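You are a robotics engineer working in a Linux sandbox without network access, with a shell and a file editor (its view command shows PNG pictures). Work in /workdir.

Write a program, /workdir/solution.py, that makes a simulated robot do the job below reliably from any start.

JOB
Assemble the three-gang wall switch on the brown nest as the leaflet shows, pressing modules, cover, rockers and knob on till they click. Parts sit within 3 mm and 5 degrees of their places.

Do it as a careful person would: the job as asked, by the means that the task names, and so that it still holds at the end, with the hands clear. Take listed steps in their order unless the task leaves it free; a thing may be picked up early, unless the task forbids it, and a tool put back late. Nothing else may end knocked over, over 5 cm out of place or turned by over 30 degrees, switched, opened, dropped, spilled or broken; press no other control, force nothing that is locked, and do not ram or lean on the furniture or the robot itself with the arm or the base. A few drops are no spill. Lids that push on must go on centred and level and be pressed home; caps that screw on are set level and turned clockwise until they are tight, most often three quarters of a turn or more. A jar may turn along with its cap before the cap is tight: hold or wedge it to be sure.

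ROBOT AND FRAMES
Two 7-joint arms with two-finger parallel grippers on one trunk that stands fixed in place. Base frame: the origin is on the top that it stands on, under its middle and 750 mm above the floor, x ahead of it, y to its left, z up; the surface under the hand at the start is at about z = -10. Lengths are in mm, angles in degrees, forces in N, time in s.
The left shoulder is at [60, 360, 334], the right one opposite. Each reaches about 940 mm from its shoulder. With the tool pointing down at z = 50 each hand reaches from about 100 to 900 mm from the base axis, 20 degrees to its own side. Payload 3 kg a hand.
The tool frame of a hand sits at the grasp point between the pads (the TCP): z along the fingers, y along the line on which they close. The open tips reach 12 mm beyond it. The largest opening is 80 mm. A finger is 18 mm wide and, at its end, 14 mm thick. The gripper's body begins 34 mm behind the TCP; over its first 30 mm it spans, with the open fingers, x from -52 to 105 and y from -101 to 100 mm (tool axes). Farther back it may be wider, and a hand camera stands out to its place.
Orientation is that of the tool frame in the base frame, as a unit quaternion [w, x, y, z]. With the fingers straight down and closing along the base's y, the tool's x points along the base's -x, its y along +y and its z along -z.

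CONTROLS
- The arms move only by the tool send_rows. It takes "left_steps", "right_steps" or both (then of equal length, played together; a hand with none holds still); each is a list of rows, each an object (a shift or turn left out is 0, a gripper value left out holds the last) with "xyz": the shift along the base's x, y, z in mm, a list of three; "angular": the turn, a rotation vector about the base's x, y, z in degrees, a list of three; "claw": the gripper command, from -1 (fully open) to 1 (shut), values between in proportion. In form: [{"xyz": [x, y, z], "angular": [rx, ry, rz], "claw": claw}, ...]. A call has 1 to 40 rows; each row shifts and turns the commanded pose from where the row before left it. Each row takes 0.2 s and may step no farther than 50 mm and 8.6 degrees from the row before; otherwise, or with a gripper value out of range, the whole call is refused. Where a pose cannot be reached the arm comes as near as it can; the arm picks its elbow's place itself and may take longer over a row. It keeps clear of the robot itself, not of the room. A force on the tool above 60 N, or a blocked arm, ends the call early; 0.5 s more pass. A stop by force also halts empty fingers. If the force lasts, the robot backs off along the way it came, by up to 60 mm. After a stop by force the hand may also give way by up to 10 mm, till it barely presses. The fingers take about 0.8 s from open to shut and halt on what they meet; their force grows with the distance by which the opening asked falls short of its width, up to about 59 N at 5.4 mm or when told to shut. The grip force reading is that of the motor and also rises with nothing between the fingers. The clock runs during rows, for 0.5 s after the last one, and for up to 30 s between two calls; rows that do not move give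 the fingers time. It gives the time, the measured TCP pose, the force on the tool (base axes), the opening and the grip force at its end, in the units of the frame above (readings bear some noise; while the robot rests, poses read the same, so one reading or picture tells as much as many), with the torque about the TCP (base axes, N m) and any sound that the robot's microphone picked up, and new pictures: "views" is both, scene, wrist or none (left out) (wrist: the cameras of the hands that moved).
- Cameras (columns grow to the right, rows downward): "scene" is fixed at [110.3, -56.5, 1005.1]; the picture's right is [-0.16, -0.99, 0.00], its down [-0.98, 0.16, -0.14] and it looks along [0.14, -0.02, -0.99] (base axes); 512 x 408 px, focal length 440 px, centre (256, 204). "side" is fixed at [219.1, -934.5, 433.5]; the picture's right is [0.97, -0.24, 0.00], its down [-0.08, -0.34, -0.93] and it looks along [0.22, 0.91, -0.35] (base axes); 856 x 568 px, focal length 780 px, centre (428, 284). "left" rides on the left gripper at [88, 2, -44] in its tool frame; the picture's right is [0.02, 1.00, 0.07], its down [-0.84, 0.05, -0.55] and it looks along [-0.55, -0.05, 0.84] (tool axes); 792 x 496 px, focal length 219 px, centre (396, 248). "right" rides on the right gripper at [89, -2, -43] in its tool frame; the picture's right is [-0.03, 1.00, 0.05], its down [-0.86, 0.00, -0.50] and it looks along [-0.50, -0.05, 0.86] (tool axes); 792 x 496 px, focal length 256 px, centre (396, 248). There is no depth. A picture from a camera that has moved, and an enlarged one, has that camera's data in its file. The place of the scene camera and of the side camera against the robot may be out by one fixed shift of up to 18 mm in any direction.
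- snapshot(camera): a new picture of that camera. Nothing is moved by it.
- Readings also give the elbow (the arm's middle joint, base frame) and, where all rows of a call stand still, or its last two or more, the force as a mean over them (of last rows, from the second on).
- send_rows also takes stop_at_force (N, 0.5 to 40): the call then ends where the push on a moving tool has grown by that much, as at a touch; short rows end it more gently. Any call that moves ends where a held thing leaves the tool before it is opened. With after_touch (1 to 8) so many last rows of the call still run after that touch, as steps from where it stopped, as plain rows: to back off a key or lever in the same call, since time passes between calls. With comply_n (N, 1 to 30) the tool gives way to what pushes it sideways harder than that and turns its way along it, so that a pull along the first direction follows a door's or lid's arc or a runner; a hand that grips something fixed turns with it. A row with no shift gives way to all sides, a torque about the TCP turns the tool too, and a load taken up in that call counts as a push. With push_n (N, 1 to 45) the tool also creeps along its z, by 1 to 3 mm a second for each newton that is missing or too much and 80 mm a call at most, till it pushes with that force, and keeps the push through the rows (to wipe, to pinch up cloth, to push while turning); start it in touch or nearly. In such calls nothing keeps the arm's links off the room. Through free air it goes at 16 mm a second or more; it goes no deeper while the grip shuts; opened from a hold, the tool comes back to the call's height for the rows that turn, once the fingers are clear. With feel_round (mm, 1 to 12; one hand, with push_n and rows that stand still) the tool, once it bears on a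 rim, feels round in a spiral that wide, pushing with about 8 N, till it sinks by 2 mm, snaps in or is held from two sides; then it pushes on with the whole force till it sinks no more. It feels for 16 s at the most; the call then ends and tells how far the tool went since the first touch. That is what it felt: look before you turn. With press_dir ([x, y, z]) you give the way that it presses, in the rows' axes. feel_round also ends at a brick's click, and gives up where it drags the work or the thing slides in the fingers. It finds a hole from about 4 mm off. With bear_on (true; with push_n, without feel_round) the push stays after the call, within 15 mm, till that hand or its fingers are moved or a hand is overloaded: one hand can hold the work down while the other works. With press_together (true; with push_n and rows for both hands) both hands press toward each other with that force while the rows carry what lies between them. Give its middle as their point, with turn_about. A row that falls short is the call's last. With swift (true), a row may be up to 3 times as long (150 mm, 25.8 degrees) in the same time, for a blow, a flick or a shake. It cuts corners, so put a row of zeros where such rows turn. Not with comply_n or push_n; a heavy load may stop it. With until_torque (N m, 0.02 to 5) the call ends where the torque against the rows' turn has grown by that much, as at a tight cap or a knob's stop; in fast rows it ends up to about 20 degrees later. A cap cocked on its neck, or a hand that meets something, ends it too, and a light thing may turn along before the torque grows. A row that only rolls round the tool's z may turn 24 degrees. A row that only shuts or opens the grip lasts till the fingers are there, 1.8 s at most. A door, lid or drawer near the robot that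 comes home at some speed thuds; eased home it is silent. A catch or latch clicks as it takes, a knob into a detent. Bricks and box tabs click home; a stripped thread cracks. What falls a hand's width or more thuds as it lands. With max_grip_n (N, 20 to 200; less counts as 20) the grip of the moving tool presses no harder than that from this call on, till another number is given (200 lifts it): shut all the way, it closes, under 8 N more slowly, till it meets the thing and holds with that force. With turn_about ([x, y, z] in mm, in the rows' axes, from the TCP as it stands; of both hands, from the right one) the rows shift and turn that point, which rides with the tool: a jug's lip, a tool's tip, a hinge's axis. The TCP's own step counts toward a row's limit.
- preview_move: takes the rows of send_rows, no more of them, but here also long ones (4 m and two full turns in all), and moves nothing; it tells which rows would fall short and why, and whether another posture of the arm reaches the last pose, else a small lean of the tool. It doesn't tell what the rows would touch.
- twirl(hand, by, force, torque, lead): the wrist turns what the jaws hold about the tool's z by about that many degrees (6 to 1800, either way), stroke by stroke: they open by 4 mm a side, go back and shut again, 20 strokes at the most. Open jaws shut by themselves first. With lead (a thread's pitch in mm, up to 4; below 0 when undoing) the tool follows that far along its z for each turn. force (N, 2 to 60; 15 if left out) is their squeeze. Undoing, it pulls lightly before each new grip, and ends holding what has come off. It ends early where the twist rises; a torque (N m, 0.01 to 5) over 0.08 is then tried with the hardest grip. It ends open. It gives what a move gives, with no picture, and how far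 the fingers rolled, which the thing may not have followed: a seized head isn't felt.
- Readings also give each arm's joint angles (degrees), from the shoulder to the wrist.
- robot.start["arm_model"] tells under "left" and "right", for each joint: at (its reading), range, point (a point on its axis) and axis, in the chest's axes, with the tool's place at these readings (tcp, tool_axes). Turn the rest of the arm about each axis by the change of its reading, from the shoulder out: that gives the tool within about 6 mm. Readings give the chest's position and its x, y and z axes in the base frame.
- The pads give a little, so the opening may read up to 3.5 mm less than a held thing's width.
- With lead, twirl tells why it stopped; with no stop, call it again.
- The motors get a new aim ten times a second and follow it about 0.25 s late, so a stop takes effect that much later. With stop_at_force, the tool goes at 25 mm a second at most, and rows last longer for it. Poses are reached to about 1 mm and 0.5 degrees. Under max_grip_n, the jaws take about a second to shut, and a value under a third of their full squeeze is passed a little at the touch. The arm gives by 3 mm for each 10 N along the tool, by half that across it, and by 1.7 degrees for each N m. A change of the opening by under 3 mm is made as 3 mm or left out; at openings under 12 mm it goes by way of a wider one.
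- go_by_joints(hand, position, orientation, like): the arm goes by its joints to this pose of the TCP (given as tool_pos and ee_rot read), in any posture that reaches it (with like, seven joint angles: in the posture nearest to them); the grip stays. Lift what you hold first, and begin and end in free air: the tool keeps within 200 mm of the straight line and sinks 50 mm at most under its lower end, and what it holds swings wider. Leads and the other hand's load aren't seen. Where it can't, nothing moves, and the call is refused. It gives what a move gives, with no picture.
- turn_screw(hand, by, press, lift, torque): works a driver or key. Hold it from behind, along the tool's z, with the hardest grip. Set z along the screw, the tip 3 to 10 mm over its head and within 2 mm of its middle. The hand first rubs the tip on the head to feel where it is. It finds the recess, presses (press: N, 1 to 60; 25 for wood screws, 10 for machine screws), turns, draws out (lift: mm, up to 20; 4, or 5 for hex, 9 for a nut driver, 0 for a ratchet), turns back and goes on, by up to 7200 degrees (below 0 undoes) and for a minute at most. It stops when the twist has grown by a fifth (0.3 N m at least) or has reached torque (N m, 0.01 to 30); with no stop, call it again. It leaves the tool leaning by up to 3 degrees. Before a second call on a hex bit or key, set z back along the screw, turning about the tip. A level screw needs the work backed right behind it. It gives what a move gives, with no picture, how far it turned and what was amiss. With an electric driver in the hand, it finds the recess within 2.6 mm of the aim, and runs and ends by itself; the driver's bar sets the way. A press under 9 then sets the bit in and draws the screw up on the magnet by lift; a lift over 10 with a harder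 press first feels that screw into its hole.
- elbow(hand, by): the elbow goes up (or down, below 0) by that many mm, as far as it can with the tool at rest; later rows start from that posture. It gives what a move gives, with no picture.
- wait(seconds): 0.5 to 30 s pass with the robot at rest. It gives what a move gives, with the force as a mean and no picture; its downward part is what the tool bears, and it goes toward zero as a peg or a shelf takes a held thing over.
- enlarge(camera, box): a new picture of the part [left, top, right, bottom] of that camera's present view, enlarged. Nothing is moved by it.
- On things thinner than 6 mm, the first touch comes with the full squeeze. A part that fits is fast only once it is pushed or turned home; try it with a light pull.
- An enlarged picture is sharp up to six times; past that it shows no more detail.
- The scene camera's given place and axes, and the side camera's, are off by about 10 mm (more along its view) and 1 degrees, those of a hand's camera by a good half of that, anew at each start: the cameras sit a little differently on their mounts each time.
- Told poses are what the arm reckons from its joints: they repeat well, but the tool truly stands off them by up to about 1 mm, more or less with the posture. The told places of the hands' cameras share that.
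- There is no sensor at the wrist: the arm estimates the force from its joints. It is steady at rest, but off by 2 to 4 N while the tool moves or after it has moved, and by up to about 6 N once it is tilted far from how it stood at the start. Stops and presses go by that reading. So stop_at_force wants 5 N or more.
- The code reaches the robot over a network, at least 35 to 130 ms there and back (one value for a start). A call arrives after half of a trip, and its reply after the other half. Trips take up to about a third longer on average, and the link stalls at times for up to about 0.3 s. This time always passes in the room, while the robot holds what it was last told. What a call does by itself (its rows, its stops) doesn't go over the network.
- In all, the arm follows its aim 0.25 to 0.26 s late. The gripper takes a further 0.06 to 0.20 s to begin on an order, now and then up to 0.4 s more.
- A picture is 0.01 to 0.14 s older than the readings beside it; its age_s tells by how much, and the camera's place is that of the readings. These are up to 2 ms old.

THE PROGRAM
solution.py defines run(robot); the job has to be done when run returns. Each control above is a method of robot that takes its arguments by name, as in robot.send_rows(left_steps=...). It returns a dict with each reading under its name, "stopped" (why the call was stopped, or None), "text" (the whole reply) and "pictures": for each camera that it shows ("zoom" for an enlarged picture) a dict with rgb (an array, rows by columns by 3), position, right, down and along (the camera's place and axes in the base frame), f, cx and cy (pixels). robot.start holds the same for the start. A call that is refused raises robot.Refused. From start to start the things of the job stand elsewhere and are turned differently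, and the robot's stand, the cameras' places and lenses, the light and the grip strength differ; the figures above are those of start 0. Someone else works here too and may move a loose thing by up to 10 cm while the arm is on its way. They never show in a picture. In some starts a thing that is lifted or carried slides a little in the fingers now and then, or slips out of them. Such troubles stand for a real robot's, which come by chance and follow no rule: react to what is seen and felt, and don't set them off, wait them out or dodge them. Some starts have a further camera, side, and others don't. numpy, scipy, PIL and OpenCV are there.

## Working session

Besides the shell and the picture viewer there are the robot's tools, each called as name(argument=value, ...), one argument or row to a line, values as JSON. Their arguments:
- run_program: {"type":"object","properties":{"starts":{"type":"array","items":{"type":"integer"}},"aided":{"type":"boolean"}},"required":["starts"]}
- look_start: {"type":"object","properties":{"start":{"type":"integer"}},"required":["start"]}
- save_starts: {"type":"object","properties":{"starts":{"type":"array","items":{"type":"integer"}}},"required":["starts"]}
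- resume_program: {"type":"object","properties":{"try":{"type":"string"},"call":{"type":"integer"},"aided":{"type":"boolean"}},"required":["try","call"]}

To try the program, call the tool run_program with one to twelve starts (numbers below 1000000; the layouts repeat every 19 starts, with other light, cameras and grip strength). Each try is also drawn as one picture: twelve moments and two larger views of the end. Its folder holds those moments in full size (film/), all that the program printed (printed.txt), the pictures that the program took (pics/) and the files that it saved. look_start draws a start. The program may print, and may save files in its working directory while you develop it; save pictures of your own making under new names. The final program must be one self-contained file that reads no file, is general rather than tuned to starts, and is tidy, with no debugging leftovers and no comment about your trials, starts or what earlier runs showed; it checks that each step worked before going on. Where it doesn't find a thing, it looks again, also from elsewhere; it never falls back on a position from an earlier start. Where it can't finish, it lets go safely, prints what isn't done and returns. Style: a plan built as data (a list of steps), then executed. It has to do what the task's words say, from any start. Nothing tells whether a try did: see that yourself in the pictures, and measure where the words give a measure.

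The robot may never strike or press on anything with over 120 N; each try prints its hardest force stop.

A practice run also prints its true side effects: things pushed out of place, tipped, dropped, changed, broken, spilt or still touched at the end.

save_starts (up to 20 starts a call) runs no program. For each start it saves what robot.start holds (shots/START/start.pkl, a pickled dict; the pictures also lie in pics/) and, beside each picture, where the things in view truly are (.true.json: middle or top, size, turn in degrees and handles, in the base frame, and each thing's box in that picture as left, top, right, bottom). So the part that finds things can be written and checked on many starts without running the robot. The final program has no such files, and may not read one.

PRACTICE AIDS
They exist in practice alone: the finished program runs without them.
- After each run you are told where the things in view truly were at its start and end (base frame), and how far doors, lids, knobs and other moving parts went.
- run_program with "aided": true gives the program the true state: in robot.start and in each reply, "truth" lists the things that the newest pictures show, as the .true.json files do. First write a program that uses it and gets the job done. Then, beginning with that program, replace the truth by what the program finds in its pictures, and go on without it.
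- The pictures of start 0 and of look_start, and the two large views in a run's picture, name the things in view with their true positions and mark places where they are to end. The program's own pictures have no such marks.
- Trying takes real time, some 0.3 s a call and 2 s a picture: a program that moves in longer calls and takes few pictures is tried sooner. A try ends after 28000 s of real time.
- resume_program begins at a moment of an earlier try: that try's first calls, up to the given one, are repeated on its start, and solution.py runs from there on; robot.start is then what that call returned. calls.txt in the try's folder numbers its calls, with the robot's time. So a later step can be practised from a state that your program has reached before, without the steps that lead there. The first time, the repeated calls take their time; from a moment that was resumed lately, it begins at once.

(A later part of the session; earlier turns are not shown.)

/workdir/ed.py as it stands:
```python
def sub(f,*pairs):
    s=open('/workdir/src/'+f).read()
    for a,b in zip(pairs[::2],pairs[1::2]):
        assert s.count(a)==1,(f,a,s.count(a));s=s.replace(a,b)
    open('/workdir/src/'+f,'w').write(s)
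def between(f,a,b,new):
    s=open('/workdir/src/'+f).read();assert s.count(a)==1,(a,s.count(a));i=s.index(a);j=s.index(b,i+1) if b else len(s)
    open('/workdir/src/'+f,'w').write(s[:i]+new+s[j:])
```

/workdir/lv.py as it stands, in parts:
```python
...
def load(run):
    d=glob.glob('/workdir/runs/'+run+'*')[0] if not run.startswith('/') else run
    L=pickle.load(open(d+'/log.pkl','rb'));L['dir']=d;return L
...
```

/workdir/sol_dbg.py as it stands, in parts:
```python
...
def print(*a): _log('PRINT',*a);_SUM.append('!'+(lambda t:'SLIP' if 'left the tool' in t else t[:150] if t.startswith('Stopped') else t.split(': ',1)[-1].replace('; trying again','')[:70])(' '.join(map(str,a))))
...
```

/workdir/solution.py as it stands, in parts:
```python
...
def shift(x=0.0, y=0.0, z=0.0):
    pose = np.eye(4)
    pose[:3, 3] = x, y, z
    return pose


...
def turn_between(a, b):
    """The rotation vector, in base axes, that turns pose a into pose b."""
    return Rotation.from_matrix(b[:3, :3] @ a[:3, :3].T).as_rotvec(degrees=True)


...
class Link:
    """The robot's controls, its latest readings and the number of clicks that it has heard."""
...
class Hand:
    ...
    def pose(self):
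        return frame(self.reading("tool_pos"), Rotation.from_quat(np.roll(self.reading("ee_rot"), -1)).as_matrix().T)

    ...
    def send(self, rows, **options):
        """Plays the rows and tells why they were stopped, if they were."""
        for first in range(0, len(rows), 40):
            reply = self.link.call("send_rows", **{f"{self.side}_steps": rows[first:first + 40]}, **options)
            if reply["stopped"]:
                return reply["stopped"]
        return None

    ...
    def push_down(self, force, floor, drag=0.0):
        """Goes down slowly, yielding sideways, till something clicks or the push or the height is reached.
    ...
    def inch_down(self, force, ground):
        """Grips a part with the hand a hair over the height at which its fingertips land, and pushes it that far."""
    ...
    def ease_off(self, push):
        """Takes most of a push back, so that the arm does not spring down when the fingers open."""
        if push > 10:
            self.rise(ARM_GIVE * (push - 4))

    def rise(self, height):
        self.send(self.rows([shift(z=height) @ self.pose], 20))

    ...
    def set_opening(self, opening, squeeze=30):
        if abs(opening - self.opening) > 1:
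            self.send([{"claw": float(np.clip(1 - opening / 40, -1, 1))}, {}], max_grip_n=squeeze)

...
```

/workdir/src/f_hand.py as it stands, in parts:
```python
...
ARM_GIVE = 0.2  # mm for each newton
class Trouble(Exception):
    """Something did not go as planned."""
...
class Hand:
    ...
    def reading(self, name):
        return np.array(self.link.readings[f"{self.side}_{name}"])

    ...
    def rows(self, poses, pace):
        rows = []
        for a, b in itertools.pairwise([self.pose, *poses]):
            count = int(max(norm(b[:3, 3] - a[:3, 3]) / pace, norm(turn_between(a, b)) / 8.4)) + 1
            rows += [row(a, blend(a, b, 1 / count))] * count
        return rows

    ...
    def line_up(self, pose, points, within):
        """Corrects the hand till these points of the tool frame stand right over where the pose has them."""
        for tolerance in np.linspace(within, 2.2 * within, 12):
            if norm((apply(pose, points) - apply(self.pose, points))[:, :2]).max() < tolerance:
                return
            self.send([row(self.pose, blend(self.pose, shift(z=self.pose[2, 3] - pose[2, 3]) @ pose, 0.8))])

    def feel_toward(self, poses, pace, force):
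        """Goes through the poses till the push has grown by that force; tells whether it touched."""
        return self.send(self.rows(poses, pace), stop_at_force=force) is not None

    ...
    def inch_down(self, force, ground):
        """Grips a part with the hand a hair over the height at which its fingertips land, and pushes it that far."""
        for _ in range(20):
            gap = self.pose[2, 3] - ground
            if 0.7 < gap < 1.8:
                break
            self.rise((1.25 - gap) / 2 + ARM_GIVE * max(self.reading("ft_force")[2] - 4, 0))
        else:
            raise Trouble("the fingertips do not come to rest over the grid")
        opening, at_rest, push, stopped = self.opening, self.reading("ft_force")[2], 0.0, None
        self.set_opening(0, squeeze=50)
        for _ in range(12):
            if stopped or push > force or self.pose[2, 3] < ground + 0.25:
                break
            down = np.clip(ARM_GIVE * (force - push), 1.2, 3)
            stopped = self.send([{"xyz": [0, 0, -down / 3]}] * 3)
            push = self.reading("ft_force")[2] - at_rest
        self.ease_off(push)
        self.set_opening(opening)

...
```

```bash
cd /workdir && for r in 083_start95010:238:262 083_start21:228:256 083_start361007:184:204; do IFS=: read d a b <<< "$r"; echo == $d; awk -v a=$a -v b=$b '$1>=a && $1<=b && $1 ~ /^[0-9]+$/' runs/$d/debug.txt | sed 's/q \[.*\]//' | cut -c1-130; done
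```

```text
== 083_start95010
 238 352M     go_b r 0  t230 [476.4, 20.7, 250.6] F [0.7, -1.2, -0.6] w 45.6   
 239 352M     go_b r 0  t231 [451.6, 73.2, 204.4] F [-0.8, -1.1, -0.1] w 45.6   
 240 352M     go_b r 0  t232 [416.7, 121.3, 156.3] F [0.3, 0.0, -0.2] w 45.6   
 241 352M     go_b r 0  t233 [374.4, 161.5, 104.4] F [0.0, -0.9, -0.9] w 45.6   
 242 352M     go_b r 0  t234 [324.3, 193.1, 52.0] F [-0.6, -0.1, 0.3] w 45.6   
 243 352M     send r 2  t236 [325.6, 193.7, 52.1] F [-0.6, 0.0, 0.7] w 45.6   
 244 352M    fit#197 v48 dimmer module q0.70 [-1.  -0.2 -0.1 -0.5 -0.8  0.5  0. ]
 248 352M     send r 19 {'stop_at_force': 9} t240 [325.1, 193.8, 14.2] F [-0.8, -0.9, 1.7] w 45.6   
 248 352M     send r 2  t242 [325.2, 194.0, 13.4] F [-0.9, -0.7, 2.1] w 51.8   
 249 352M     send r 2  t243 [325.0, 193.6, 43.5] F [1.1, -0.7, -0.4] w 51.8   
 250 352M     go_b r 0  t245 [325.1, 193.7, 83.3] F [-0.5, -1.1, -0.7] w 51.8   
 250 352M     send r 3  t246 [324.9, 193.7, 46.6] F [0.5, -1.7, 0.0] w 51.8   
 250 352M MOVE dimmer module right seat cost 3.2 w46 take [325.2 194.1   8.9] yaw90 tilt-21 put [314.1 -81.2  35.8] yaw88 tilt66
 251 352M   judge <genexpr> dimmer module v49 0.77 fit#198 q0.81 [325.1 199.1   3.9] yaw-90.6 tilt87.5 d [-0.1 -0.  -0.7]
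 251 352M   judge <genexpr> dimmer module v49 0.78 fit#200 q0.82 [325.2 199.1   3.9] yaw-90.6 tilt87.7 d [-0. -0. -0.]
 252 352M     send r 2  t248 [325.1, 193.9, 33.2] F [-0.1, -1.1, 0.5] w 51.8   
 253 352M     send r 11 {'stop_at_force': 7} t250 [325.3, 194.0, 8.7] F [-0.4, -1.0, 3.2] w 51.8   
 254 352M     send r 2  t252 [325.3, 193.9, 8.7] F [-0.3, -0.9, 3.1] w 45.9   
 255 352M     send r 2  t253 [325.3, 193.9, 8.7] F [-0.3, -0.8, 3.1] w 45.9   
 258 352M     send r 11  t256 [325.7, 193.6, 192.6] F [-0.5, -0.8, -0.3] w 45.9   
 259 352M     go_b r 0  t258 [298.8, 141.2, 132.6] F [0.1, -1.0, 0.1] w 45.9   
 260 352M     go_b r 0  t259 [288.8, 68.3, 95.4] F [-0.2, 0.3, -1.4] w 45.9   
 261 352M     go_b r 0  t261 [295.5, -12.1, 90.8] F [-1.0, 0.4, -0.6] w 45.9   
 262 352M     go_b r 0  t262 [313.5, -80.9, 121.9] F [-2.7, 1.5, 0.5] w 45.9   
== 083_start21
 228 350M    fit#203 v55 grid frame q0.65 [-0.   0.3 -2.5  0.1 -0.   0.   0. ]
 228 350M    fit#204 v55 grid frame q0.65 [ 0.2  0.3 -0.1  0.   0.3  0.1  0. ]
 228 350M    fit#205 v55 nest q0.59 [-0.4 -0.1 -0.   0.   0.   0.1  0. ]
 228 350M DONE grid frame
 229 350M     go_b r 0  t200 [415.2, -152.6, 70.4] F [-0.7, 0.0, -1.1] w 28.5   
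 230 350M     go_b r 0  t202 [442.3, -321.4, 81.9] F [-0.2, 1.6, 0.0] w 28.5   
 231 350M     send r 3  t203 [441.9, -321.1, 45.6] F [-0.6, 0.2, 0.4] w 28.5   
 231 350M MOVE dimmer module right seat cost 3.4 w46 take [ 442.5 -321.2    8. ] yaw-206 tilt-21 put [304.1   8.8  36.3] yaw-268 t
 231 350M     send r 2  t204 [441.9, -321.1, 45.6] F [-0.5, 0.2, 0.4] w 52.3   
 233 350M   judge <genexpr> dimmer module v56 0.64 fit#206 q0.74 [ 438.1 -319.4    3.8] yaw-25.6 tilt87.6 d [ 0.2 -0.3 -0.1]
 233 350M   judge <genexpr> dimmer module v56 0.64
 234 350M     send r 2  t206 [442.8, -321.0, 33.6] F [-1.1, 0.3, 0.6] w 52.3   
 235 350M     send r 11 {'stop_at_force': 7} t209 [443.3, -320.9, 8.0] F [-0.4, 0.4, 0.1] w 52.3   
 236 350M     send r 2  t210 [443.3, -320.9, 8.0] F [-0.5, 0.5, 0.2] w 46.0   
 237 350M     send r 2  t212 [443.3, -320.9, 8.0] F [-0.5, 0.6, 0.2] w 46.0   
 240 350M     send r 9  t214 [442.6, -320.9, 153.7] F [-0.7, -0.1, -2.2] w 46.0   
 241 350M     go_b r 0  t216 [441.7, -268.4, 146.0] F [-0.4, -0.9, -0.7] w 46.0   
 242 350M     go_b r 0  t217 [432.5, -220.0, 137.1] F [-1.3, -1.2, -1.9] w 46.0   
 244 350M     go_b r 0  t218 [419.2, -176.2, 127.2] F [-0.4, -1.2, -1.7] w 46.0   
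 245 350M     go_b r 0  t219 [402.2, -134.2, 117.4] F [-0.4, -2.5, -1.1] w 46.0   
 246 350M     go_b r 0  t221 [359.6, -60.4, 99.1] F [-1.0, -3.3, -1.6] w 46.0   
 248 350M     go_b r 0  t223 [303.9, 8.1, 85.2] F [0.1, -3.3, 0.3] w 46.0   
 249 350M     send r 2  t224 [304.5, 9.5, 66.8] F [-0.8, -3.3, 2.1] w 46.0   
 250 350M    fit#209 v57 dimmer module q0.85 [ 0.5 -0.1 -0.1  0.1  1.2  0.   0. ]
 250 350M    fit#210 v57 grid frame q0.61 [-0.1  0.6 -0.5  0.   0.  -0.1  0. ]
 251 350M     send r 2  t225 [303.9, 9.6, 67.0] F [-0.2, -2.5, -0.9] w 46.0   
 252 350M     send r 3 {'stop_at_force': 8} t226 [303.5, 9.9, 54.9] F [-0.4, -3.9, 0.8] w 46.0   
 253 350M    fit#211 v58 dimmer module q0.86 [-0.1  0.   0.1 -0.1  0.  -0.1  0. ]
 253 350M    fit#212 v58 grid frame q0.67 [0.  0.1 0.3 0.  0.  0.  0. ]
 254 350M     send r 1  t227 [303.5, 9.8, 55.1] F [0.4, -3.2, 1.5] w 46.0   
 255 350M     send r 1  t228 [304.6, 8.6, 55.1] F [-0.4, -2.3, 0.9] w 46.0   
 256 350M     send r 1  t229 [304.0, 10.1, 55.0] F [-0.6, -2.7, -0.5] w 46.0   
== 083_start361007
 184 345M     go_b r 0  t141 [319.7, -62.6, 92.6] F [-0.1, 0.4, -2.3] w 22.3   
 185 345M     go_b r 0  t142 [325.5, -115.4, 92.7] F [1.8, 1.0, -1.8] w 22.3   
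 186 345M     send r 3  t144 [324.8, -114.2, 56.5] F [1.2, -0.3, -1.3] w 22.3   
 187 345M    fit#173 v41 grid frame q0.56 [-0.5 -0.   0.  -0.4 -0.4  0.1  0. ]
 187 345M    fit#174 v41 nest q0.68 [ 1.4 -0.3  0.3  0.   0.   0.   0. ]
 188 345M     send r 2  t145 [327.5, -116.0, 56.5] F [0.8, 0.2, -1.0] w 22.3   
 189 345M     send r 2 {'stop_at_force': 8} t146 [327.1, -115.7, 51.6] F [1.3, 0.3, -0.8] w 22.3   
 190 345M    fit#175 v42 grid frame q0.58 [-0.  0.  0.  0.  0. -0.  0.]
 190 345M    fit#176 v42 nest q0.68 [ 0.1 -0.  -0.   0.   0.   0.   0. ]
 191 345M     send r 1  t147 [327.1, -115.8, 51.6] F [0.9, 0.1, -0.7] w 22.3   
 191 345M     send r 1  t148 [327.7, -114.7, 51.3] F [1.9, -0.1, -1.0] w 22.3   
 192 345M     send r 1  t149 [327.3, -116.1, 51.3] F [2.2, 0.0, -1.3] w 22.3   
 192 345M     send r 1  t150 [327.3, -116.0, 51.2] F [2.0, 0.1, -1.6] w 22.3   
 193 345M     send r 1  t151 [327.4, -116.0, 51.3] F [1.9, -0.2, -1.7] w 22.3   
 193 345M     send r 1  t152 [327.8, -115.1, 51.4] F [2.5, 0.6, -1.9] w 22.3   
 194 345M     send r 1  t152 [326.7, -115.5, 51.6] F [2.5, 1.0, -2.1] w 22.3   
 195 345M     send r 1  t153 [327.0, -115.6, 51.3] F [0.9, 0.0, -1.3] w 22.3   
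 196 345M     send r 4  t154 [327.2, -115.7, 50.1] F [0.9, 0.3, -1.4] w 22.3   
 197 345M     send r 4  t156 [327.3, -115.8, 48.0] F [0.8, 0.8, -2.2] w 22.3   
 198 345M     send r 4  t157 [327.4, -115.7, 46.8] F [1.6, 1.0, -2.2] w 22.3   
 199 345M     send r 4  t159 [327.2, -115.9, 44.7] F [0.1, 0.9, -2.0] w 22.3   
 199 345M     send r 4  t160 [327.2, -115.8, 44.8] F [0.4, 0.7, -1.8] w 22.3   
 200 345M     send r 4  t162 [326.9, -115.9, 44.1] F [0.6, 0.6, -1.9] w 22.3   
 201 345M     send r 2  t163 [327.0, -115.8, 43.0] F [-0.2, 0.4, -2.4] w 28.4   
 201 345M     send r 2  t164 [327.4, -115.6, 73.3] F [-0.2, 0.2, -0.8] w 28.4   
 202 345M    fit#177 v43 grid frame q0.63 [ 0.1 -0.1  0.4  0.   0.   0.1  0. ]
 202 345M    fit#178 v43 grid frame q0.63 [ 0.1 -0.1  0.4 -0.2  0.   0.1  0. ]
 203 345M    fit#179 v43 grid frame q0.63 [ 0.1 -0.1 -2.1 -0.2  0.   0.1  0. ]
 203 345M    fit#180 v43 grid frame q0.63 [ 0.5  0.2  0.2 -0.2 -0.3  0.   0. ]
 203 345M    fit#181 v43 nest q0.62 [-0.3 -0.   0.4  0.   0.  -0.1  0. ]
 203 345M DONE grid frame
 204 345M     send r 3  t166 [327.0, -115.0, 108.9] F [0.4, 1.6, -0.3] w 28.4   
```

```bash
cd /workdir && cat > tl.py <<'E'
import sys,re
d,a,b=sys.argv[1],float(sys.argv[2]),float(sys.argv[3])
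out=[]
for l in open(f'runs/{d}/debug.txt'):
    m=re.search(r't(\d+) \[(.*?)\] F \[(.*?)\] w (\S+) q \[.*?\](.*)',l)
    if m and a<=int(m[1])<=b:
        p=eval(m[2]);F=eval(m[3]);out.append('z%.1f/%.0f w%.0f%s'%(p[2],F[2],float(m[4]),m[5].strip()[:20]))
print(d,' | '.join(out))
E
for r in 083_start95010:241 083_start21:231 083_start361007:187; do IFS=: read d c <<< "$r"; t=$(sed -n ${c}p runs/$d/calls.txt | cut -d' ' -f2); python3 tl.py $d $(python3 -c "print($t-4)") $(python3 -c "print($t+28)"); done; sed -n 45,66p src/b_shapes.py; sed -n '/def finger_shape/,+12p' src/b_shapes.py
```

```text
083_start95010 
083_start21 z235.6/-1 w52 | z278.8/-1 w52
083_start361007 z428.9/-1 w52 | z164.3/-1 w52 | z133.7/-1 w52
    slots = [Convex(block(21.5, 43.3, 0, 4.8, at=(k * SLOT_PITCH, 0))) for k in (-1, 0, 1)]
    bores = [Convex(rod(5.6, 0, 4.8, (0, y), 12)) for y in (-30.87, 30.87)]
    return Shape([Convex(block(79.9, 79.9, 0, 4.8, 3.1), "grey")], slots + bores, 2.5)


def module_solids(colour):
    return [Convex(outline(17.6, 38.45, -18.2) + block(21.2, 42.8, -13.2, 0), colour),
            Convex(block(22.35, FLANGE, 0, 1.7), colour)]


def switch_shape(colour):
    head = Convex(block(18.9, 39.95, 1.7, 7.35) + outline(17, 37.8, 8.75), colour)
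    marks = [Convex(block(8, 8, 8.2, 8.8, at=(0, y)), "orange") for y in (-10, 10)]
    return Shape(module_solids(colour) + [head] + marks)


def dimmer_shape():
    return Shape(module_solids("blue") + [Convex(block(22.3, FLANGE, 1.7, 9.3), "white"),
                                          Convex(rod(6, 9.3, 17.6) + circle(3.6, 19.8), "steel")])


def rocker_shape(colour):
def finger_shape():
    """The finger on the tool's +y side, at an opening of zero."""
    def layer(half_width, inner, outer):
        corner = [(half_width - 4.12 * (1 - np.cos(a)), 11.94 - 4.12 * (1 - np.sin(a)))
                  for a in np.linspace(0, np.pi / 2, 5)]
        return [[side * x, y, z] for x, z in corner + [(half_width, -5.53)]
                for side in (-1, 1) for y in (inner, outer)]
    shank = [[side * x, y, z] for side in (-1, 1) for x, y, z in
             ((9.03, 7.99, -6), (9.03, 15.6, -6), (10.37, 18.24, -24), (10.37, 26.11, -24))]
    vee = ((-2.28, -0.03), (2.28, -0.03), (0, 1.51))
    grooves = [Convex([[u, y, z] for u, y in vee for z in (-5.53, 11.94)]),
               Convex([[x, y, 3.3 + u] for u, y in vee for x in (-8.71, 8.71)])]
    return Shape([Convex(layer(8.71, -0.03, 9.46), "black"), Convex(layer(8.77, 9.46, 14.36), "white"),
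```

```bash
cd /workdir && for d in 083_start95010 083_start21 083_start361007; do echo == $d; grep -m1 -B18 -i "snap" runs/$d/debug.txt | grep send | sed -E 's/.*send r ([0-9]+).* t([0-9]+) \[[^]]* ([-0-9.]+)\] F \[[^]]* ([-0-9.]+)\] w ([0-9.]+) q \[.*\](.*)/t\2 z\3\/\4 w\5\6/' | cut -c1-60 | tr -s ' \n' ' '; echo; done
```

```text
== 083_start95010
 314 352M send r 2 t317 [313.4, -86.0, 78.4] F [-0.2, - 314 352M send r 2 t318 [313.5, -86.1, 78.4] F [-0.2, - 315 352M send r 1 t319 [314.3, -85.2, 78.5] F [-0.5, 0 316 352M send r 6 {'stop_at_force': 7} t321 [314.3, -85 317 352M send r 2 t323 [314.3, -85.2, 61.3] F [0.2, -2 319 352M send r 4 t324 [314.6, -85.0, 60.7] F [-0.3, - 320 352M send r 4 t326 [314.7, -84.9, 60.1] F [-1.5, - 322 352M send r 4 t327 [314.7, -84.9, 59.4] F [-1.1, - 324 352M send r 4 t329 [314.7, -84.8, 58.9] F [-1.7, - 325 352M send r 4 t330 [314.5, -85.0, 54.4] F [-2.3, - 327 352M send r 4 t332 [314.5, -85.0, 54.0] F [-2.6, - 328 352M send r 4 t333 [314.8, -85.0, 53.4] F [-2.9, - 330 352M send r 4 t335 [314.8, -85.0, 53.0] F [-3.7, - 331 352M send r 4 t336 [314.6, -84.6, 52.7] F [-1.1, - 333 352M send r 4 t338 [314.7, -84.5, 52.0] F [-3.8, - 334 352M send r 4 t339 [314.6, -84.3, 51.6] F [-2.2, - 336 352M send r 4 t340 [314.5, -84.4, 50.9] F [-3.2, - 338 352M send r 4 t342 [314.5, -84.4, 50.7] F [-3.5, - 340 352M send r 4 t343 [314.4, -84.7, 46.7] F [-0.1, - 
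== 083_start21
 293 350M send r 2 t274 [304.4, 5.6, 72.3] F [-2.0, -0. 294 350M send r 2 t275 [304.4, 5.6, 72.2] F [-2.0, -0. 294 350M send r 6 {'stop_at_force': 7} t277 [303.3, 6.1 295 350M send r 1 t278 [304.5, 5.6, 55.3] F [-0.9, -1. 296 350M send r 2 t279 [304.4, 5.6, 55.2] F [-1.1, -1. 297 350M send r 4 t281 [304.5, 5.7, 55.2] F [-1.5, -2. 299 350M send r 4 t282 [304.5, 5.7, 55.2] F [-2.7, -3. 300 350M send r 4 t284 [304.5, 5.8, 55.2] F [-3.9, -5. 301 350M send r 4 t285 [304.5, 5.7, 55.0] F [-3.7, -3. 303 350M send r 4 t286 [304.5, 5.6, 54.8] F [-4.4, -4. 304 350M send r 4 t288 [304.7, 6.3, 53.9] F [-4.6, -5. 305 350M send r 4 t289 [304.7, 6.3, 53.4] F [-4.9, -2. 307 350M send r 4 t290 [304.8, 6.5, 52.6] F [-3.8, -4. 308 350M send r 4 t292 [304.8, 6.5, 52.4] F [-4.2, -5. 310 350M send r 4 t293 [304.6, 6.7, 51.9] F [-3.9, -3. 312 350M send r 4 t295 [304.6, 6.8, 51.4] F [-4.4, -4. 313 350M send r 4 t296 [304.6, 6.7, 50.1] F [-4.7, -4. 315 350M send r 4 t297 [304.6, 6.8, 49.9] F [-5.8, -6. 317 350M send r 4 t299 [304.2, 6.2, 46.2] F [-0.8, -2. 
== 083_start361007
 250 345M send r 4 t221 [324.3, -115.6, 65.6] F [1.6, 0 251 345M send r 4 t223 [324.4, -115.5, 64.4] F [1.6, 0 252 345M send r 4 t224 [324.4, -115.3, 64.0] F [1.2, 1 253 345M send r 4 t226 [325.3, -115.1, 63.4] F [-1.2, 254 345M send r 1 t226 [324.8, -115.6, 63.4] F [1.0, 1 255 345M send r 1 t227 [325.1, -115.8, 77.8] F [0.7, 1 255 345M send r 2 t228 [325.6, -115.7, 96.3] F [1.0, 1 256 345M send r 2 t230 [325.7, -116.2, 78.1] F [0.3, 0 256 345M send r 2 t232 [325.6, -116.2, 78.1] F [0.1, 0 257 345M send r 1 t233 [324.8, -115.8, 78.0] F [0.6, - 257 345M send r 7 {'stop_at_force': 7} t235 [325.5, -11 259 345M send r 2 t236 [325.6, -115.8, 60.4] F [0.4, - 260 345M send r 4 t238 [326.3, -115.2, 60.4] F [0.4, - 261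 345M send r 4 t239 [326.3, -115.2, 60.4] F [-0.1, 262 345M send r 4 t241 [326.4, -115.1, 60.1] F [-1.4, 263 345M send r 4 t242 [326.4, -115.1, 59.2] F [-1.8, 264 345M send r 4 t244 [326.4, -115.0, 59.1] F [-3.4, 265 345M send r 4 t245 [326.5, -115.2, 55.3] F [2.5, - 
```

```bash
cd /workdir && cat > tl.py <<'E'
import sys,re
d,a,b=sys.argv[1],float(sys.argv[2]),float(sys.argv[3])
out=[]
for l in open(f'runs/{d}/debug.txt'):
    m=re.search(r' t(\d+) (\[.*?\]) F (\[.*?\]) w (\S+)(.*)',l)
    if m and a<=int(m[1])<=b:
        p=eval(m[2]);F=eval(m[3]);out.append('%.1f/%.0f w%.0f%s'%(p[2],F[2],float(m[4]),re.sub(r'q \[.*?\]','',m[5]).strip()[:20]))
print(d,' | '.join(out))
E
python3 tl.py 083_start95010 300 346; python3 tl.py 083_start21 262 301;python3 tl.py 083_start361007 220 247
```

```text
083_start95010 72.9/0 w14 | 72.0/-0 w14 | 69.7/0 w14 | 68.8/1 w14 | 66.6/0 w14 | 66.2/4 w14 | 65.2/7 w14 | 64.6/10 w14 | 64.3/12 w14 | 64.2/7 w14 | 77.2/0 w14 | 94.5/-0 w14 | 96.8/-0 w14 | 78.4/1 w14 | 78.4/1 w52 | 78.5/-1 w52 | 61.3/0 w52 | 61.3/1 w45 | 60.7/4 w45 | 60.1/7 w45 | 59.4/10 w45 | 58.9/13 w45 | 54.4/5 w45 | 54.0/9 w45 | 53.4/13 w45 | 53.0/16 w45 | 52.7/19 w45 | 52.0/23 w45 | 51.6/26 w45 | 50.9/30 w45 | 50.7/35 w45 | 46.7/28 w45snap | 46.7/4 w45 | 46.6/-0 w52
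083_start21 61.2/1 w14 | 59.8/2 w14 | 58.7/4 w14 | 58.6/6 w14 | 58.2/9 w14 | 58.1/14 w14 | 58.1/6 w14 | 70.3/-2 w14 | 88.6/-1 w14 | 90.5/-2 w14 | 72.3/1 w14 | 72.2/1 w52 | 55.3/0 w52 | 55.3/0 w52 | 55.2/1 w45 | 55.2/3 w45 | 55.2/9 w45 | 55.2/14 w45 | 55.0/15 w45 | 54.8/18 w45 | 53.9/23 w45 | 53.4/24 w45 | 52.6/26 w45 | 52.4/28 w45 | 51.9/30 w45 | 51.4/32 w45 | 50.1/36 w45 | 49.9/41 w45 | 46.2/2 w45snap STOP stopped in | 46.1/-0 w52 | 90.9/-1 w52
083_start361007 66.1/-1 w14 | 65.6/2 w14 | 64.4/3 w14 | 64.0/8 w14 | 63.4/13 w14 | 63.4/6 w14 | 77.8/-1 w14 | 96.3/-1 w14 | 95.3/-1 w14 | 78.1/-2 w14 | 78.1/-1 w52 | 78.0/-2 w52 | 60.3/-2 w52 | 60.4/-1 w45 | 60.4/7 w45 | 60.4/11 w45 | 60.1/20 w45 | 59.2/20 w45 | 59.1/28 w45 | 55.3/15 w45snap | 55.1/2 w45 | 54.0/-2 w52
```

```bash
cd /workdir && cat > z_snap.py <<'E'


def run(robot):
    robot.start['pictures']=robot.snapshot(camera='right')['pictures']
    link=Link(robot);h=Hand(link,'right');base=h.pose.copy();out=[]
    def tr():
        r=robot.enlarge(camera='right',box=[296,200,496,325]);r=robot.snapshot(camera='right')
        return ' '.join('%s%s'%(t['name'][0],np.round(t['middle'],1).tolist()) for t in r['truth'] if t['name'] in('dimmer module','grid frame'))
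    print(tr());h.set_opening(52)
    h.push_down(6,base[2,3]-22);g=h.pose[2,3];print('down %.1f'%(base[2,3]-g),tr())
    call=link.call
    def c(*a,**k):
        r=call(*a,**k);s=k['right_steps'][0]
        t='G' if s.get('claw')==1 else 'O' if 'claw' in s else '' if len(k['right_steps'])==3 else '^'
        if t!='^': out.append(t+'%.1f/%s'%(h.pose[2,3]-g,np.round(r['right_ft_force']).astype(int).tolist())+'r%.1f'%turn_between(base,h.pose)[1]+(r.get('heard') or '')+('STOP' if r['stopped'] else ''))
        if t=='G': out.append('w%.1f '%h.opening+tr())
        return r
    link.call=c
    for _ in range(5):
        out.clear();h.inch_down(30,g);print(*out,tr())
        if link.clicks: break
    print((h.pose-base)[:2,3].round(1));h.rise(60)
E
cat src/*.py z_snap.py > solution.py; python3 -c "
import json,glob
f=glob.glob('shots/0/**/*right*.true.json',recursive=True)[0];print(str(json.load(open(f)))[:400])"
```

```text
{'time_s': 0.0, 'things': [{'name': 'grid frame', 'centre': [268.0, 83.0, 5.0], 'size': [74.0, 74.0, 5.0], 'yaw': -84.0, 'tilt': 0, 'foot_top_z': [2.0, 7.0]}, {'name': 'light switch module', 'centre': [226.0, -328.0, 0.0], 'size': [21.0, 45.0, 25.0], 'yaw': 81.0, 'tilt': 87, 'foot_top_z': [-11.0, 12.0]}, {'name': 'dimmer module', 'centre': [471.0, -25.0, 1.0], 'size': [21.0, 45.0, 35.0], 'yaw': -1
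```

```bash
cd /workdir && sed -i "s/np.round(t\['middle'\],1).tolist()/[t['centre'][2],t['foot_top_z'],t['tilt']]/; s/r=robot.enlarge(camera='right',box=\[296,200,496,325\]);//" z_snap.py && grep -n truth z_debug.py z_*.py | head -5; cat src/*.py z_snap.py > solution.py
```

```text
z_snap.py:8:        return ' '.join('%s%s'%(t['name'][0],[t['centre'][2],t['foot_top_z'],t['tilt']]) for t in r['truth'] if t['name'] in('dimmer module','grid frame'))
```

resume_program(
  try="runs/083_start95010",
  call=241,
  aided=true,
)

```text
start 95010: the program ran to its end; ended at 394 s after 68 calls; force stops 0; side effects: none; picture: runs/100_start95010/film.png
truly, at the start (base frame, mm): grid frame middle [261.0, 87.0, 8.0], turned -92.0 degrees; heater switch module middle [406.0, -258.0, 4.0], turned -28.0 degrees; dimmer module middle [288.0, -179.0, 4.0], turned 41.0 degrees; light switch module middle [241.0, -71.0, 4.0], turned 96.0 degrees; cover frame middle [168.0, 20.0, -1.0], turned -130.0 degrees; white rocker middle [366.0, -421.0, -2.0], turned 62.0 degrees; red rocker middle [290.0, -350.0, -2.0], turned -8.0 degrees; dimmer knob middle [121.0, -151.0, 0.0], turned -142.0 degrees; switch leaflet middle [568.0, -142.0, 132.0], turned -96.0 degrees; boxed wall switch middle [642.0, -512.0, 90.0], turned -148.0 degrees; boxed wall switch middle [643.0, -514.0, 51.0], turned -151.0 degrees; boxed wall switch middle [644.0, -515.0, 13.0], turned -154.0 degrees; switch bench bin middle [600.0, 278.0, 24.0], turned -89.0 degrees
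truly, at the end (base frame, mm): grid frame middle [314.0, -85.0, 29.0], turned -92.0 degrees; heater switch module middle [406.0, -258.0, 4.0], turned -28.0 degrees; dimmer module middle [313.0, -85.0, 41.0], turned 88.0 degrees; light switch module middle [241.0, -71.0, 4.0], turned 96.0 degrees; cover frame middle [168.0, 20.0, -1.0], turned -130.0 degrees; white rocker middle [366.0, -421.0, -2.0], turned 62.0 degrees; red rocker middle [290.0, -350.0, -2.0], turned -8.0 degrees; dimmer knob middle [121.0, -151.0, 0.0], turned -142.0 degrees; switch leaflet middle [568.0, -142.0, 132.0], turned -96.0 degrees
g[29.0, [26.0, 31.0], 0] d[45.0, [27.0, 64.0], 0]
down 17.9 g[29.0, [26.0, 31.0], 0] d[45.0, [26.0, 65.0], 3]
G1.1/[0, -1, 0]r0.0 w45.9 g[29.0, [26.0, 31.0], 0] d[45.0, [27.0, 64.0], 2] 0.2/[-2, -2, 8]r0.2 O0.6/[-2, -1, 1]r0.0 g[29.0, [26.0, 31.0], 0] d[45.0, [24.0, 67.0], 8]
G1.3/[-2, -1, 1]r0.0 w46.2 g[29.0, [26.0, 31.0], 0] d[45.0, [26.0, 65.0], 3] 0.2/[-2, 1, 7]r-0.0 O0.7/[-1, 0, 1]r0.0 g[29.0, [26.0, 31.0], 0] d[41.0, [19.0, 64.0], 11]
G1.0/[-8, 1, 4]r0.3 w45.9 g[29.0, [26.0, 31.0], 0] d[41.0, [19.0, 64.0], 11] 0.6/[-10, -1, 18]r0.1 0.5/[-11, -2, 26]r0.1 0.0/[-12, -3, 33]r0.2 O0.1/[-1, -1, 2]r0.2 g[29.0, [26.0, 31.0], 0] d[41.0, [19.0, 63.0], 11]
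G1.0/[-6, 0, 3]r0.6 w45.9 g[29.0, [26.0, 32.0], 0] d[41.0, [19.0, 63.0], 11] 0.7/[-8, -3, 11]r0.1 0.6/[-10, -5, 21]r0.2 0.2/[-11, -5, 24]r0.2 O0.3/[0, 0, 0]r0.3 g[29.0, [26.0, 31.0], 0] d[41.0, [19.0, 63.0], 11]
G0.9/[-7, 0, 3]r0.6 w45.6 g[29.0, [26.0, 31.0], 0] d[41.0, [19.0, 63.0], 10] 0.7/[-10, -2, 13]r0.3 0.6/[-10, -3, 18]r0.0 0.1/[-12, -6, 30]r0.1 O0.1/[0, 0, 0]r0.2 g[29.0, [26.0, 31.0], 0] d[41.0, [19.0, 63.0], 10]
[-2.1 -0.1]
```

```bash
cd /workdir && cat > t25.py <<'E'
import re,glob,hashlib,numpy as np
seen=set();rows=[]
for f in sorted(glob.glob('runs/0[4-8]*/debug.txt')):
    if f[5:8]>='083': continue
    txt=open(f).read();h=hashlib.md5(txt.encode()).hexdigest()
    if h in seen: continue
    seen.add(h);seq=[];pend=None
    for l in txt.splitlines():
        m=re.search(r'send \w (\d+).* t(\d+) (\[.*?\]) F (\[.*?\]) w (\S+)(.*)',l)
        if m:
            if m[1]=='4':
                seq.append((eval(m[3])[2],eval(m[4])[2],float(m[5])))
                if 'snap' in m[6]: pend=(seq,'STOP' in m[6]);seq=[]
            else: seq=[]
        if 'DONE' in l and pend:
            name=l.split('DONE')[1].strip()
            if 'module' in name and len(pend[0])>1: rows.append((f[5:-10],name[:6],np.array(pend[0]),pend[1]))
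            pend=None
print(len(rows))
for d,n,s,st in rows:
    h=s[:-1,0]-s[-1,0];F=s[:-1,1]
    i=np.argmax(F>18) if (F>18).any() else None
    if i is not None and (h[i]>7.5 or h[-1]>5): print(d,n,'w%.0f'%s[0,2],'STOP'*st,' '.join('%.1f/%.0f'%x for x in zip(h,F) if x[1]>5))
H=[(s[:-1,0]-s[-1,0])[np.argmax(s[:-1,1]>18)] for d,n,s,st in rows if (s[:-1,1]>18).any()]
print(len(H),np.sort(H).round(1))
print('peak',np.sort([s[-2,1] for d,n,s,st in rows]).round(0))
print('stop at',np.sort([s[-2,1] for d,n,s,st in rows if st]).round(0))
E
python3 t25.py
```

```text
102
43 [1.6 3.1 3.4 3.5 3.5 3.6 3.9 3.9 3.9 4.  4.1 4.1 4.1 4.1 4.2 4.2 4.2 4.4
 4.4 4.4 4.5 4.6 4.6 4.7 4.7 4.7 4.8 4.8 4.8 4.9 4.9 5.  5.  5.  5.2 5.2
 5.3 5.3 5.4 5.4 5.5 5.6 5.7]
peak [ 2.  3.  3.  4.  4.  4.  4.  4.  4.  4.  5.  6.  6.  6.  6.  7.  7.  7.
  8.  8.  9.  9.  9.  9.  9.  9.  9. 10. 10. 10. 10. 10. 11. 11. 11. 11.
 12. 12. 12. 12. 13. 13. 14. 14. 14. 14. 15. 15. 15. 15. 16. 16. 16. 16.
 16. 16. 17. 17. 17. 18. 18. 18. 18. 18. 18. 18. 19. 19. 20. 21. 21. 22.
 22. 22. 22. 22. 23. 23. 24. 24. 24. 24. 26. 27. 28. 30. 30. 31. 31. 31.
 32. 32. 32. 32. 33. 33. 33. 34. 35. 37. 37. 39.]
stop at [18. 31. 31. 33. 37.]
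```

```bash
cd /workdir && python3 - <<'E'
from ed import *
sub('f_hand.py','if 0.7 < gap < 1.8:','if 0.85 < gap < 1.95:','(1.25 - gap) / 2','(1.4 - gap) / 2','self.pose[2, 3] < ground + 0.25','self.pose[2, 3] < ground + 0.45')
E
cat > z_snap.py <<'E'


def run(robot):
    robot.start['pictures']=robot.snapshot(camera='right')['pictures']
    link=Link(robot);h=Hand(link,'right');base=h.pose.copy();h.set_opening(52);out=[]
    h.rise(20);h.set_opening(14.3);h.line_up(base,[(0,0,0)],.6);h.push_down(18,base[2,3]-10);print('tips to %.1f'%(h.pose[2,3]-base[2,3]),link.clicks)
    h.rise(15);h.set_opening(52);h.feel_toward([shift(z=-6)@base],4,7);h.line_up(base,[(0,0,0)],.6)
    h.push_down(6,base[2,3]-22);g=h.pose[2,3];print('down %.1f'%(base[2,3]-g))
    call=link.call
    def c(*a,**k):
        r=call(*a,**k);s=k['right_steps'][0]
        t='G' if s.get('claw')==1 else 'O' if 'claw' in s else '' if len(k['right_steps'])==3 else '^'
        if t!='^': out.append(t+'%.1f/%.0f'%(h.pose[2,3]-g,r['right_ft_force'][2])+(r.get('heard') or '')+('STOP' if r['stopped'] else ''))
        return r
    link.call=c
    for _ in range(14):
        out.clear();h.inch_down(46,g);print(*out)
        if link.clicks or any('STOP' in o for o in out): break
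    print((h.pose-base)[:2,3].round(1));h.rise(60)
E
cat src/*.py z_snap.py > solution.py
```

```text
(no output)
```

resume_program(
  try="runs/083_start95010",
  call=241,
)

```text
start 95010: the program ran to its end; ended at 539 s after 182 calls; force stops 0; side effects: none; picture: runs/101_start95010/film.png
truly, at the start (base frame, mm): grid frame middle [261.0, 87.0, 8.0], turned -92.0 degrees; heater switch module middle [406.0, -258.0, 4.0], turned -28.0 degrees; dimmer module middle [288.0, -179.0, 4.0], turned 41.0 degrees; light switch module middle [241.0, -71.0, 4.0], turned 96.0 degrees; cover frame middle [168.0, 20.0, -1.0], turned -130.0 degrees; white rocker middle [366.0, -421.0, -2.0], turned 62.0 degrees; red rocker middle [290.0, -350.0, -2.0], turned -8.0 degrees; dimmer knob middle [121.0, -151.0, 0.0], turned -142.0 degrees; switch leaflet middle [568.0, -142.0, 132.0], turned -96.0 degrees; boxed wall switch middle [642.0, -512.0, 90.0], turned -148.0 degrees; boxed wall switch middle [643.0, -514.0, 51.0], turned -151.0 degrees; boxed wall switch middle [644.0, -515.0, 13.0], turned -154.0 degrees; switch bench bin middle [600.0, 278.0, 24.0], turned -89.0 degrees
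truly, at the end (base frame, mm): grid frame middle [314.0, -85.0, 29.0], turned -93.0 degrees; heater switch module middle [406.0, -258.0, 4.0], turned -28.0 degrees; dimmer module middle [315.0, -84.0, 38.0], turned 87.0 degrees; light switch module middle [241.0, -71.0, 4.0], turned 96.0 degrees; cover frame middle [168.0, 20.0, -1.0], turned -130.0 degrees; white rocker middle [366.0, -421.0, -2.0], turned 62.0 degrees; red rocker middle [290.0, -350.0, -2.0], turned -8.0 degrees; dimmer knob middle [121.0, -151.0, 0.0], turned -142.0 degrees; switch leaflet middle [568.0, -142.0, 132.0], turned -96.0 degrees
tips to -3.0 0
down 17.8
G1.2/0 1.2/11 1.2/20 0.1/25 O0.9/0
G1.0/0 0.2/23 O0.4/0
G1.1/1 1.1/11 0.7/20 0.2/28 O0.6/0
G0.9/0 0.9/10 0.5/19 0.1/27 O0.5/1
G1.0/1 1.0/10 0.8/20 0.2/26 O0.6/1
G1.1/0 1.1/11 0.9/21 0.1/28 O0.2/-0
G1.1/-0 1.1/10 1.0/20 0.0/27 O0.1/0
G1.2/0 1.2/11 0.8/19 0.0/26 O0.3/0
G0.9/-0 0.9/10 0.8/20 -0.2/27 O-0.1/-0
G0.7/-1 0.7/9 0.2/17 O0.3/-0
G0.9/-0 0.9/10 0.6/20 -0.1/24 O0.4/-0
G0.9/-0 0.9/10 0.4/18 O0.5/-1
G0.6/-0 0.6/10 0.5/20 0.1/28 O0.3/-0
G1.1/-1 1.1/9 0.7/18 -0.1/27 O0.1/-1
[0.4 0.4]
```

```bash
cd /workdir && python3 - <<'E'
from ed import *
between('f_hand.py','    def inch_down(self','        opening, at_rest','''    def stroke(self, length, ground, force):
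        """Grips a part with the hand that far over the height at which its fingertips land, and pushes till they do."""
        for _ in range(20):
            missing = ground + length - self.pose[2, 3]
            if abs(missing) < 0.55:
                break
            self.rise(0.6 * missing + ARM_GIVE * max(self.reading("ft_force")[2] - 4, 0))
        else:
            raise Trouble("the fingertips do not come to rest at their height")
''')
E
sed -i 's/for _ in range(14):/for L in np.arange(1.4,5,.4):/; s/h.inch_down(46,g)/h.stroke(L,g,46)/' z_snap.py; cat src/*.py z_snap.py > solution.py; python3 -m py_compile solution.py
```

```text
(no output)
```

resume_program(
  try="runs/083_start95010",
  call=241,
)

```text
start 95010: the program ran to its end; ended at 492 s after 137 calls; force stops 0; side effects: none; picture: runs/102_start95010/film.png
truly, at the start (base frame, mm): grid frame middle [261.0, 87.0, 8.0], turned -92.0 degrees; heater switch module middle [406.0, -258.0, 4.0], turned -28.0 degrees; dimmer module middle [288.0, -179.0, 4.0], turned 41.0 degrees; light switch module middle [241.0, -71.0, 4.0], turned 96.0 degrees; cover frame middle [168.0, 20.0, -1.0], turned -130.0 degrees; white rocker middle [366.0, -421.0, -2.0], turned 62.0 degrees; red rocker middle [290.0, -350.0, -2.0], turned -8.0 degrees; dimmer knob middle [121.0, -151.0, 0.0], turned -142.0 degrees; switch leaflet middle [568.0, -142.0, 132.0], turned -96.0 degrees; boxed wall switch middle [642.0, -512.0, 90.0], turned -148.0 degrees; boxed wall switch middle [643.0, -514.0, 51.0], turned -151.0 degrees; boxed wall switch middle [644.0, -515.0, 13.0], turned -154.0 degrees; switch bench bin middle [600.0, 278.0, 24.0], turned -89.0 degrees
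truly, at the end (base frame, mm): grid frame middle [314.0, -85.0, 29.0], turned -92.0 degrees; heater switch module middle [406.0, -258.0, 4.0], turned -28.0 degrees; dimmer module middle [314.0, -84.0, 35.0], turned 88.0 degrees; light switch module middle [241.0, -71.0, 4.0], turned 96.0 degrees; cover frame middle [168.0, 20.0, -1.0], turned -130.0 degrees; white rocker middle [366.0, -421.0, -2.0], turned 62.0 degrees; red rocker middle [290.0, -350.0, -2.0], turned -8.0 degrees; dimmer knob middle [121.0, -151.0, 0.0], turned -142.0 degrees; switch leaflet middle [568.0, -142.0, 132.0], turned -96.0 degrees
tips to -3.0 0
down 17.9
G0.6/1 0.6/10 0.5/20 0.0/29 O0.3/0
G1.9/1 1.9/11 1.5/20 0.6/25 0.2/34 O0.3/1
G2.1/0 2.1/11 2.0/20 1.1/25 0.0/34 O0.9/1
G2.3/-0 2.3/10 2.0/20 0.9/25 0.1/30 O0.8/-1
G2.7/-1 2.6/9 2.5/19 1.2/21 0.0/34 O0.7/-1
G3.1/-0 3.1/7 2.7/16 1.1/21 0.1/31 O0.6/-1
G3.6/0 3.6/10 3.5/20 2.6/24 0.4/29 O1.5/-0
G3.8/0 3.9/8 3.5/16 2.1/23 0.9/28 0.2/38 O1.3/-0
G4.2/1 4.2/12 3.5/18 2.6/25 0.8/30 0.1/34 O0.2/0
[0.1 0.5]
```

```bash
cd /workdir && cp z_snap.py z_snap1.py && cat > z_snap.py <<'E'


def run(robot):
    robot.start['pictures']=robot.snapshot(camera='right')['pictures']
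    link=Link(robot);h=Hand(link,'right');base=h.pose.copy();out=[];print('grip',h.reading('finger_force'))
    h.ease_off(h.reading('ft_force')[2]);h.set_opening(52)
    h.push_down(6,base[2,3]-8);g=h.pose[2,3];print('down %.1f'%(base[2,3]-g))
    call=link.call;sq=[50]
    def c(*a,**k):
        if 'max_grip_n' in k: k['max_grip_n']=sq[0]
        r=call(*a,**k);s=k['right_steps'][0]
        t='G' if s.get('claw')==1 else 'O' if 'claw' in s else '' if len(k['right_steps'])==3 else '^'
        if t!='^': out.append(t+'%.1f/%.0f g%.0f'%(h.pose[2,3]-g,r['right_ft_force'][2],r['right_finger_force'])+(r.get('heard') or '')+('STOP' if r['stopped'] else ''))
        return r
    link.call=c
    for L,s in ((1.6,50),(2,50),(2,200),(2,200)):
        sq[0]=s;out.clear();h.stroke(L,g,42);print(*out)
        if any('STOP' in o for o in out): break
    h.rise(60)
E
cat src/*.py z_snap.py > solution.py; python3 -m py_compile solution.py
```

```text
(no output)
```

resume_program(
  try="runs/083_start95010",
  call=256,
)

```text
start 95010: the program ran to its end; ended at 366 s after 18 calls; force stops 1, the hardest at 94 N; side effects: none; picture: runs/103_start95010/film.png
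truly, at the start (base frame, mm): grid frame middle [261.0, 87.0, 8.0], turned -92.0 degrees; heater switch module middle [406.0, -258.0, 4.0], turned -28.0 degrees; dimmer module middle [288.0, -179.0, 4.0], turned 41.0 degrees; light switch module middle [241.0, -71.0, 4.0], turned 96.0 degrees; cover frame middle [168.0, 20.0, -1.0], turned -130.0 degrees; white rocker middle [366.0, -421.0, -2.0], turned 62.0 degrees; red rocker middle [290.0, -350.0, -2.0], turned -8.0 degrees; dimmer knob middle [121.0, -151.0, 0.0], turned -142.0 degrees; switch leaflet middle [568.0, -142.0, 132.0], turned -96.0 degrees; boxed wall switch middle [642.0, -512.0, 90.0], turned -148.0 degrees; boxed wall switch middle [643.0, -514.0, 51.0], turned -151.0 degrees; boxed wall switch middle [644.0, -515.0, 13.0], turned -154.0 degrees; switch bench bin middle [600.0, 278.0, 24.0], turned -89.0 degrees
truly, at the end (base frame, mm): grid frame middle [314.0, -85.0, 29.0], turned -93.0 degrees; heater switch module middle [406.0, -258.0, 4.0], turned -28.0 degrees; dimmer module middle [314.0, -85.0, 32.0], turned 87.0 degrees; light switch module middle [241.0, -71.0, 4.0], turned 96.0 degrees; cover frame middle [168.0, 20.0, -1.0], turned -130.0 degrees; white rocker middle [366.0, -421.0, -2.0], turned 62.0 degrees; red rocker middle [290.0, -350.0, -2.0], turned -8.0 degrees; dimmer knob middle [121.0, -151.0, 0.0], turned -142.0 degrees; switch leaflet middle [568.0, -142.0, 132.0], turned -96.0 degrees
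grip 27.9
down 3.4
G2.2/0 g28 1.9/10 g28 1.9/21 g28 1.8/30 g28 1.7/37 g28 0.3/3 g28STOP O0.4/3 g1
```

```bash
cd /workdir && cp z_snap.py z_snap2.py && cat > z_snap.py <<'E'


def run(robot):
    robot.start['pictures']=robot.snapshot(camera='right')['pictures']
    link=Link(robot);h=Hand(link,'right')
    h.ease_off(h.reading('ft_force')[2])
    for s in (20,30,50,70,100,200):
        h.set_opening(52);h.set_opening(0,s);a=h.reading('finger_force');h.send([{}]*8);print(s,a,h.reading('finger_force'),h.opening)
    h.set_opening(52);h.rise(60)
E
cat src/*.py z_snap.py > solution.py; python3 -m py_compile solution.py; python3 - <<'E'
import pickle,glob
f=sorted(glob.glob('/workdir/runs/083*/log.pkl'))
print(f[:2])
if f:
    L=pickle.load(open(f[0],'rb'));print(type(L),len(L), list(L)[:5] if isinstance(L,dict) else type(L[0]))
E
```

```text
['/workdir/runs/083_start21/log.pkl', '/workdir/runs/083_start33/log.pkl']
<class 'dict'> 8 ['views', 'fits', 'ground', 'table', 'size']
```

resume_program(
  try="runs/083_start95010",
  call=256,
)

```text
start 95010: the program ran to its end; ended at 379 s after 21 calls; force stops 0; side effects: none; picture: runs/104_start95010/film.png
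truly, at the start (base frame, mm): grid frame middle [261.0, 87.0, 8.0], turned -92.0 degrees; heater switch module middle [406.0, -258.0, 4.0], turned -28.0 degrees; dimmer module middle [288.0, -179.0, 4.0], turned 41.0 degrees; light switch module middle [241.0, -71.0, 4.0], turned 96.0 degrees; cover frame middle [168.0, 20.0, -1.0], turned -130.0 degrees; white rocker middle [366.0, -421.0, -2.0], turned 62.0 degrees; red rocker middle [290.0, -350.0, -2.0], turned -8.0 degrees; dimmer knob middle [121.0, -151.0, 0.0], turned -142.0 degrees; switch leaflet middle [568.0, -142.0, 132.0], turned -96.0 degrees; boxed wall switch middle [642.0, -512.0, 90.0], turned -148.0 degrees; boxed wall switch middle [643.0, -514.0, 51.0], turned -151.0 degrees; boxed wall switch middle [644.0, -515.0, 13.0], turned -154.0 degrees; switch bench bin middle [600.0, 278.0, 24.0], turned -89.0 degrees
truly, at the end (base frame, mm): grid frame middle [313.0, -85.0, 29.0], turned -93.0 degrees; heater switch module middle [406.0, -258.0, 4.0], turned -28.0 degrees; dimmer module middle [313.0, -85.0, 32.0], turned 87.0 degrees; light switch module middle [241.0, -71.0, 4.0], turned 96.0 degrees; cover frame middle [168.0, 20.0, -1.0], turned -130.0 degrees; white rocker middle [366.0, -421.0, -2.0], turned 62.0 degrees; red rocker middle [290.0, -350.0, -2.0], turned -8.0 degrees; dimmer knob middle [121.0, -151.0, 0.0], turned -142.0 degrees; switch leaflet middle [568.0, -142.0, 132.0], turned -96.0 degrees
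20 17.7 18.1 45.4
30 27.7 27.8 45.1
50 27.9 27.8 45.1
70 28.2 27.6 45.1
100 27.8 27.4 45.1
200 27.7 27.6 45.1
```

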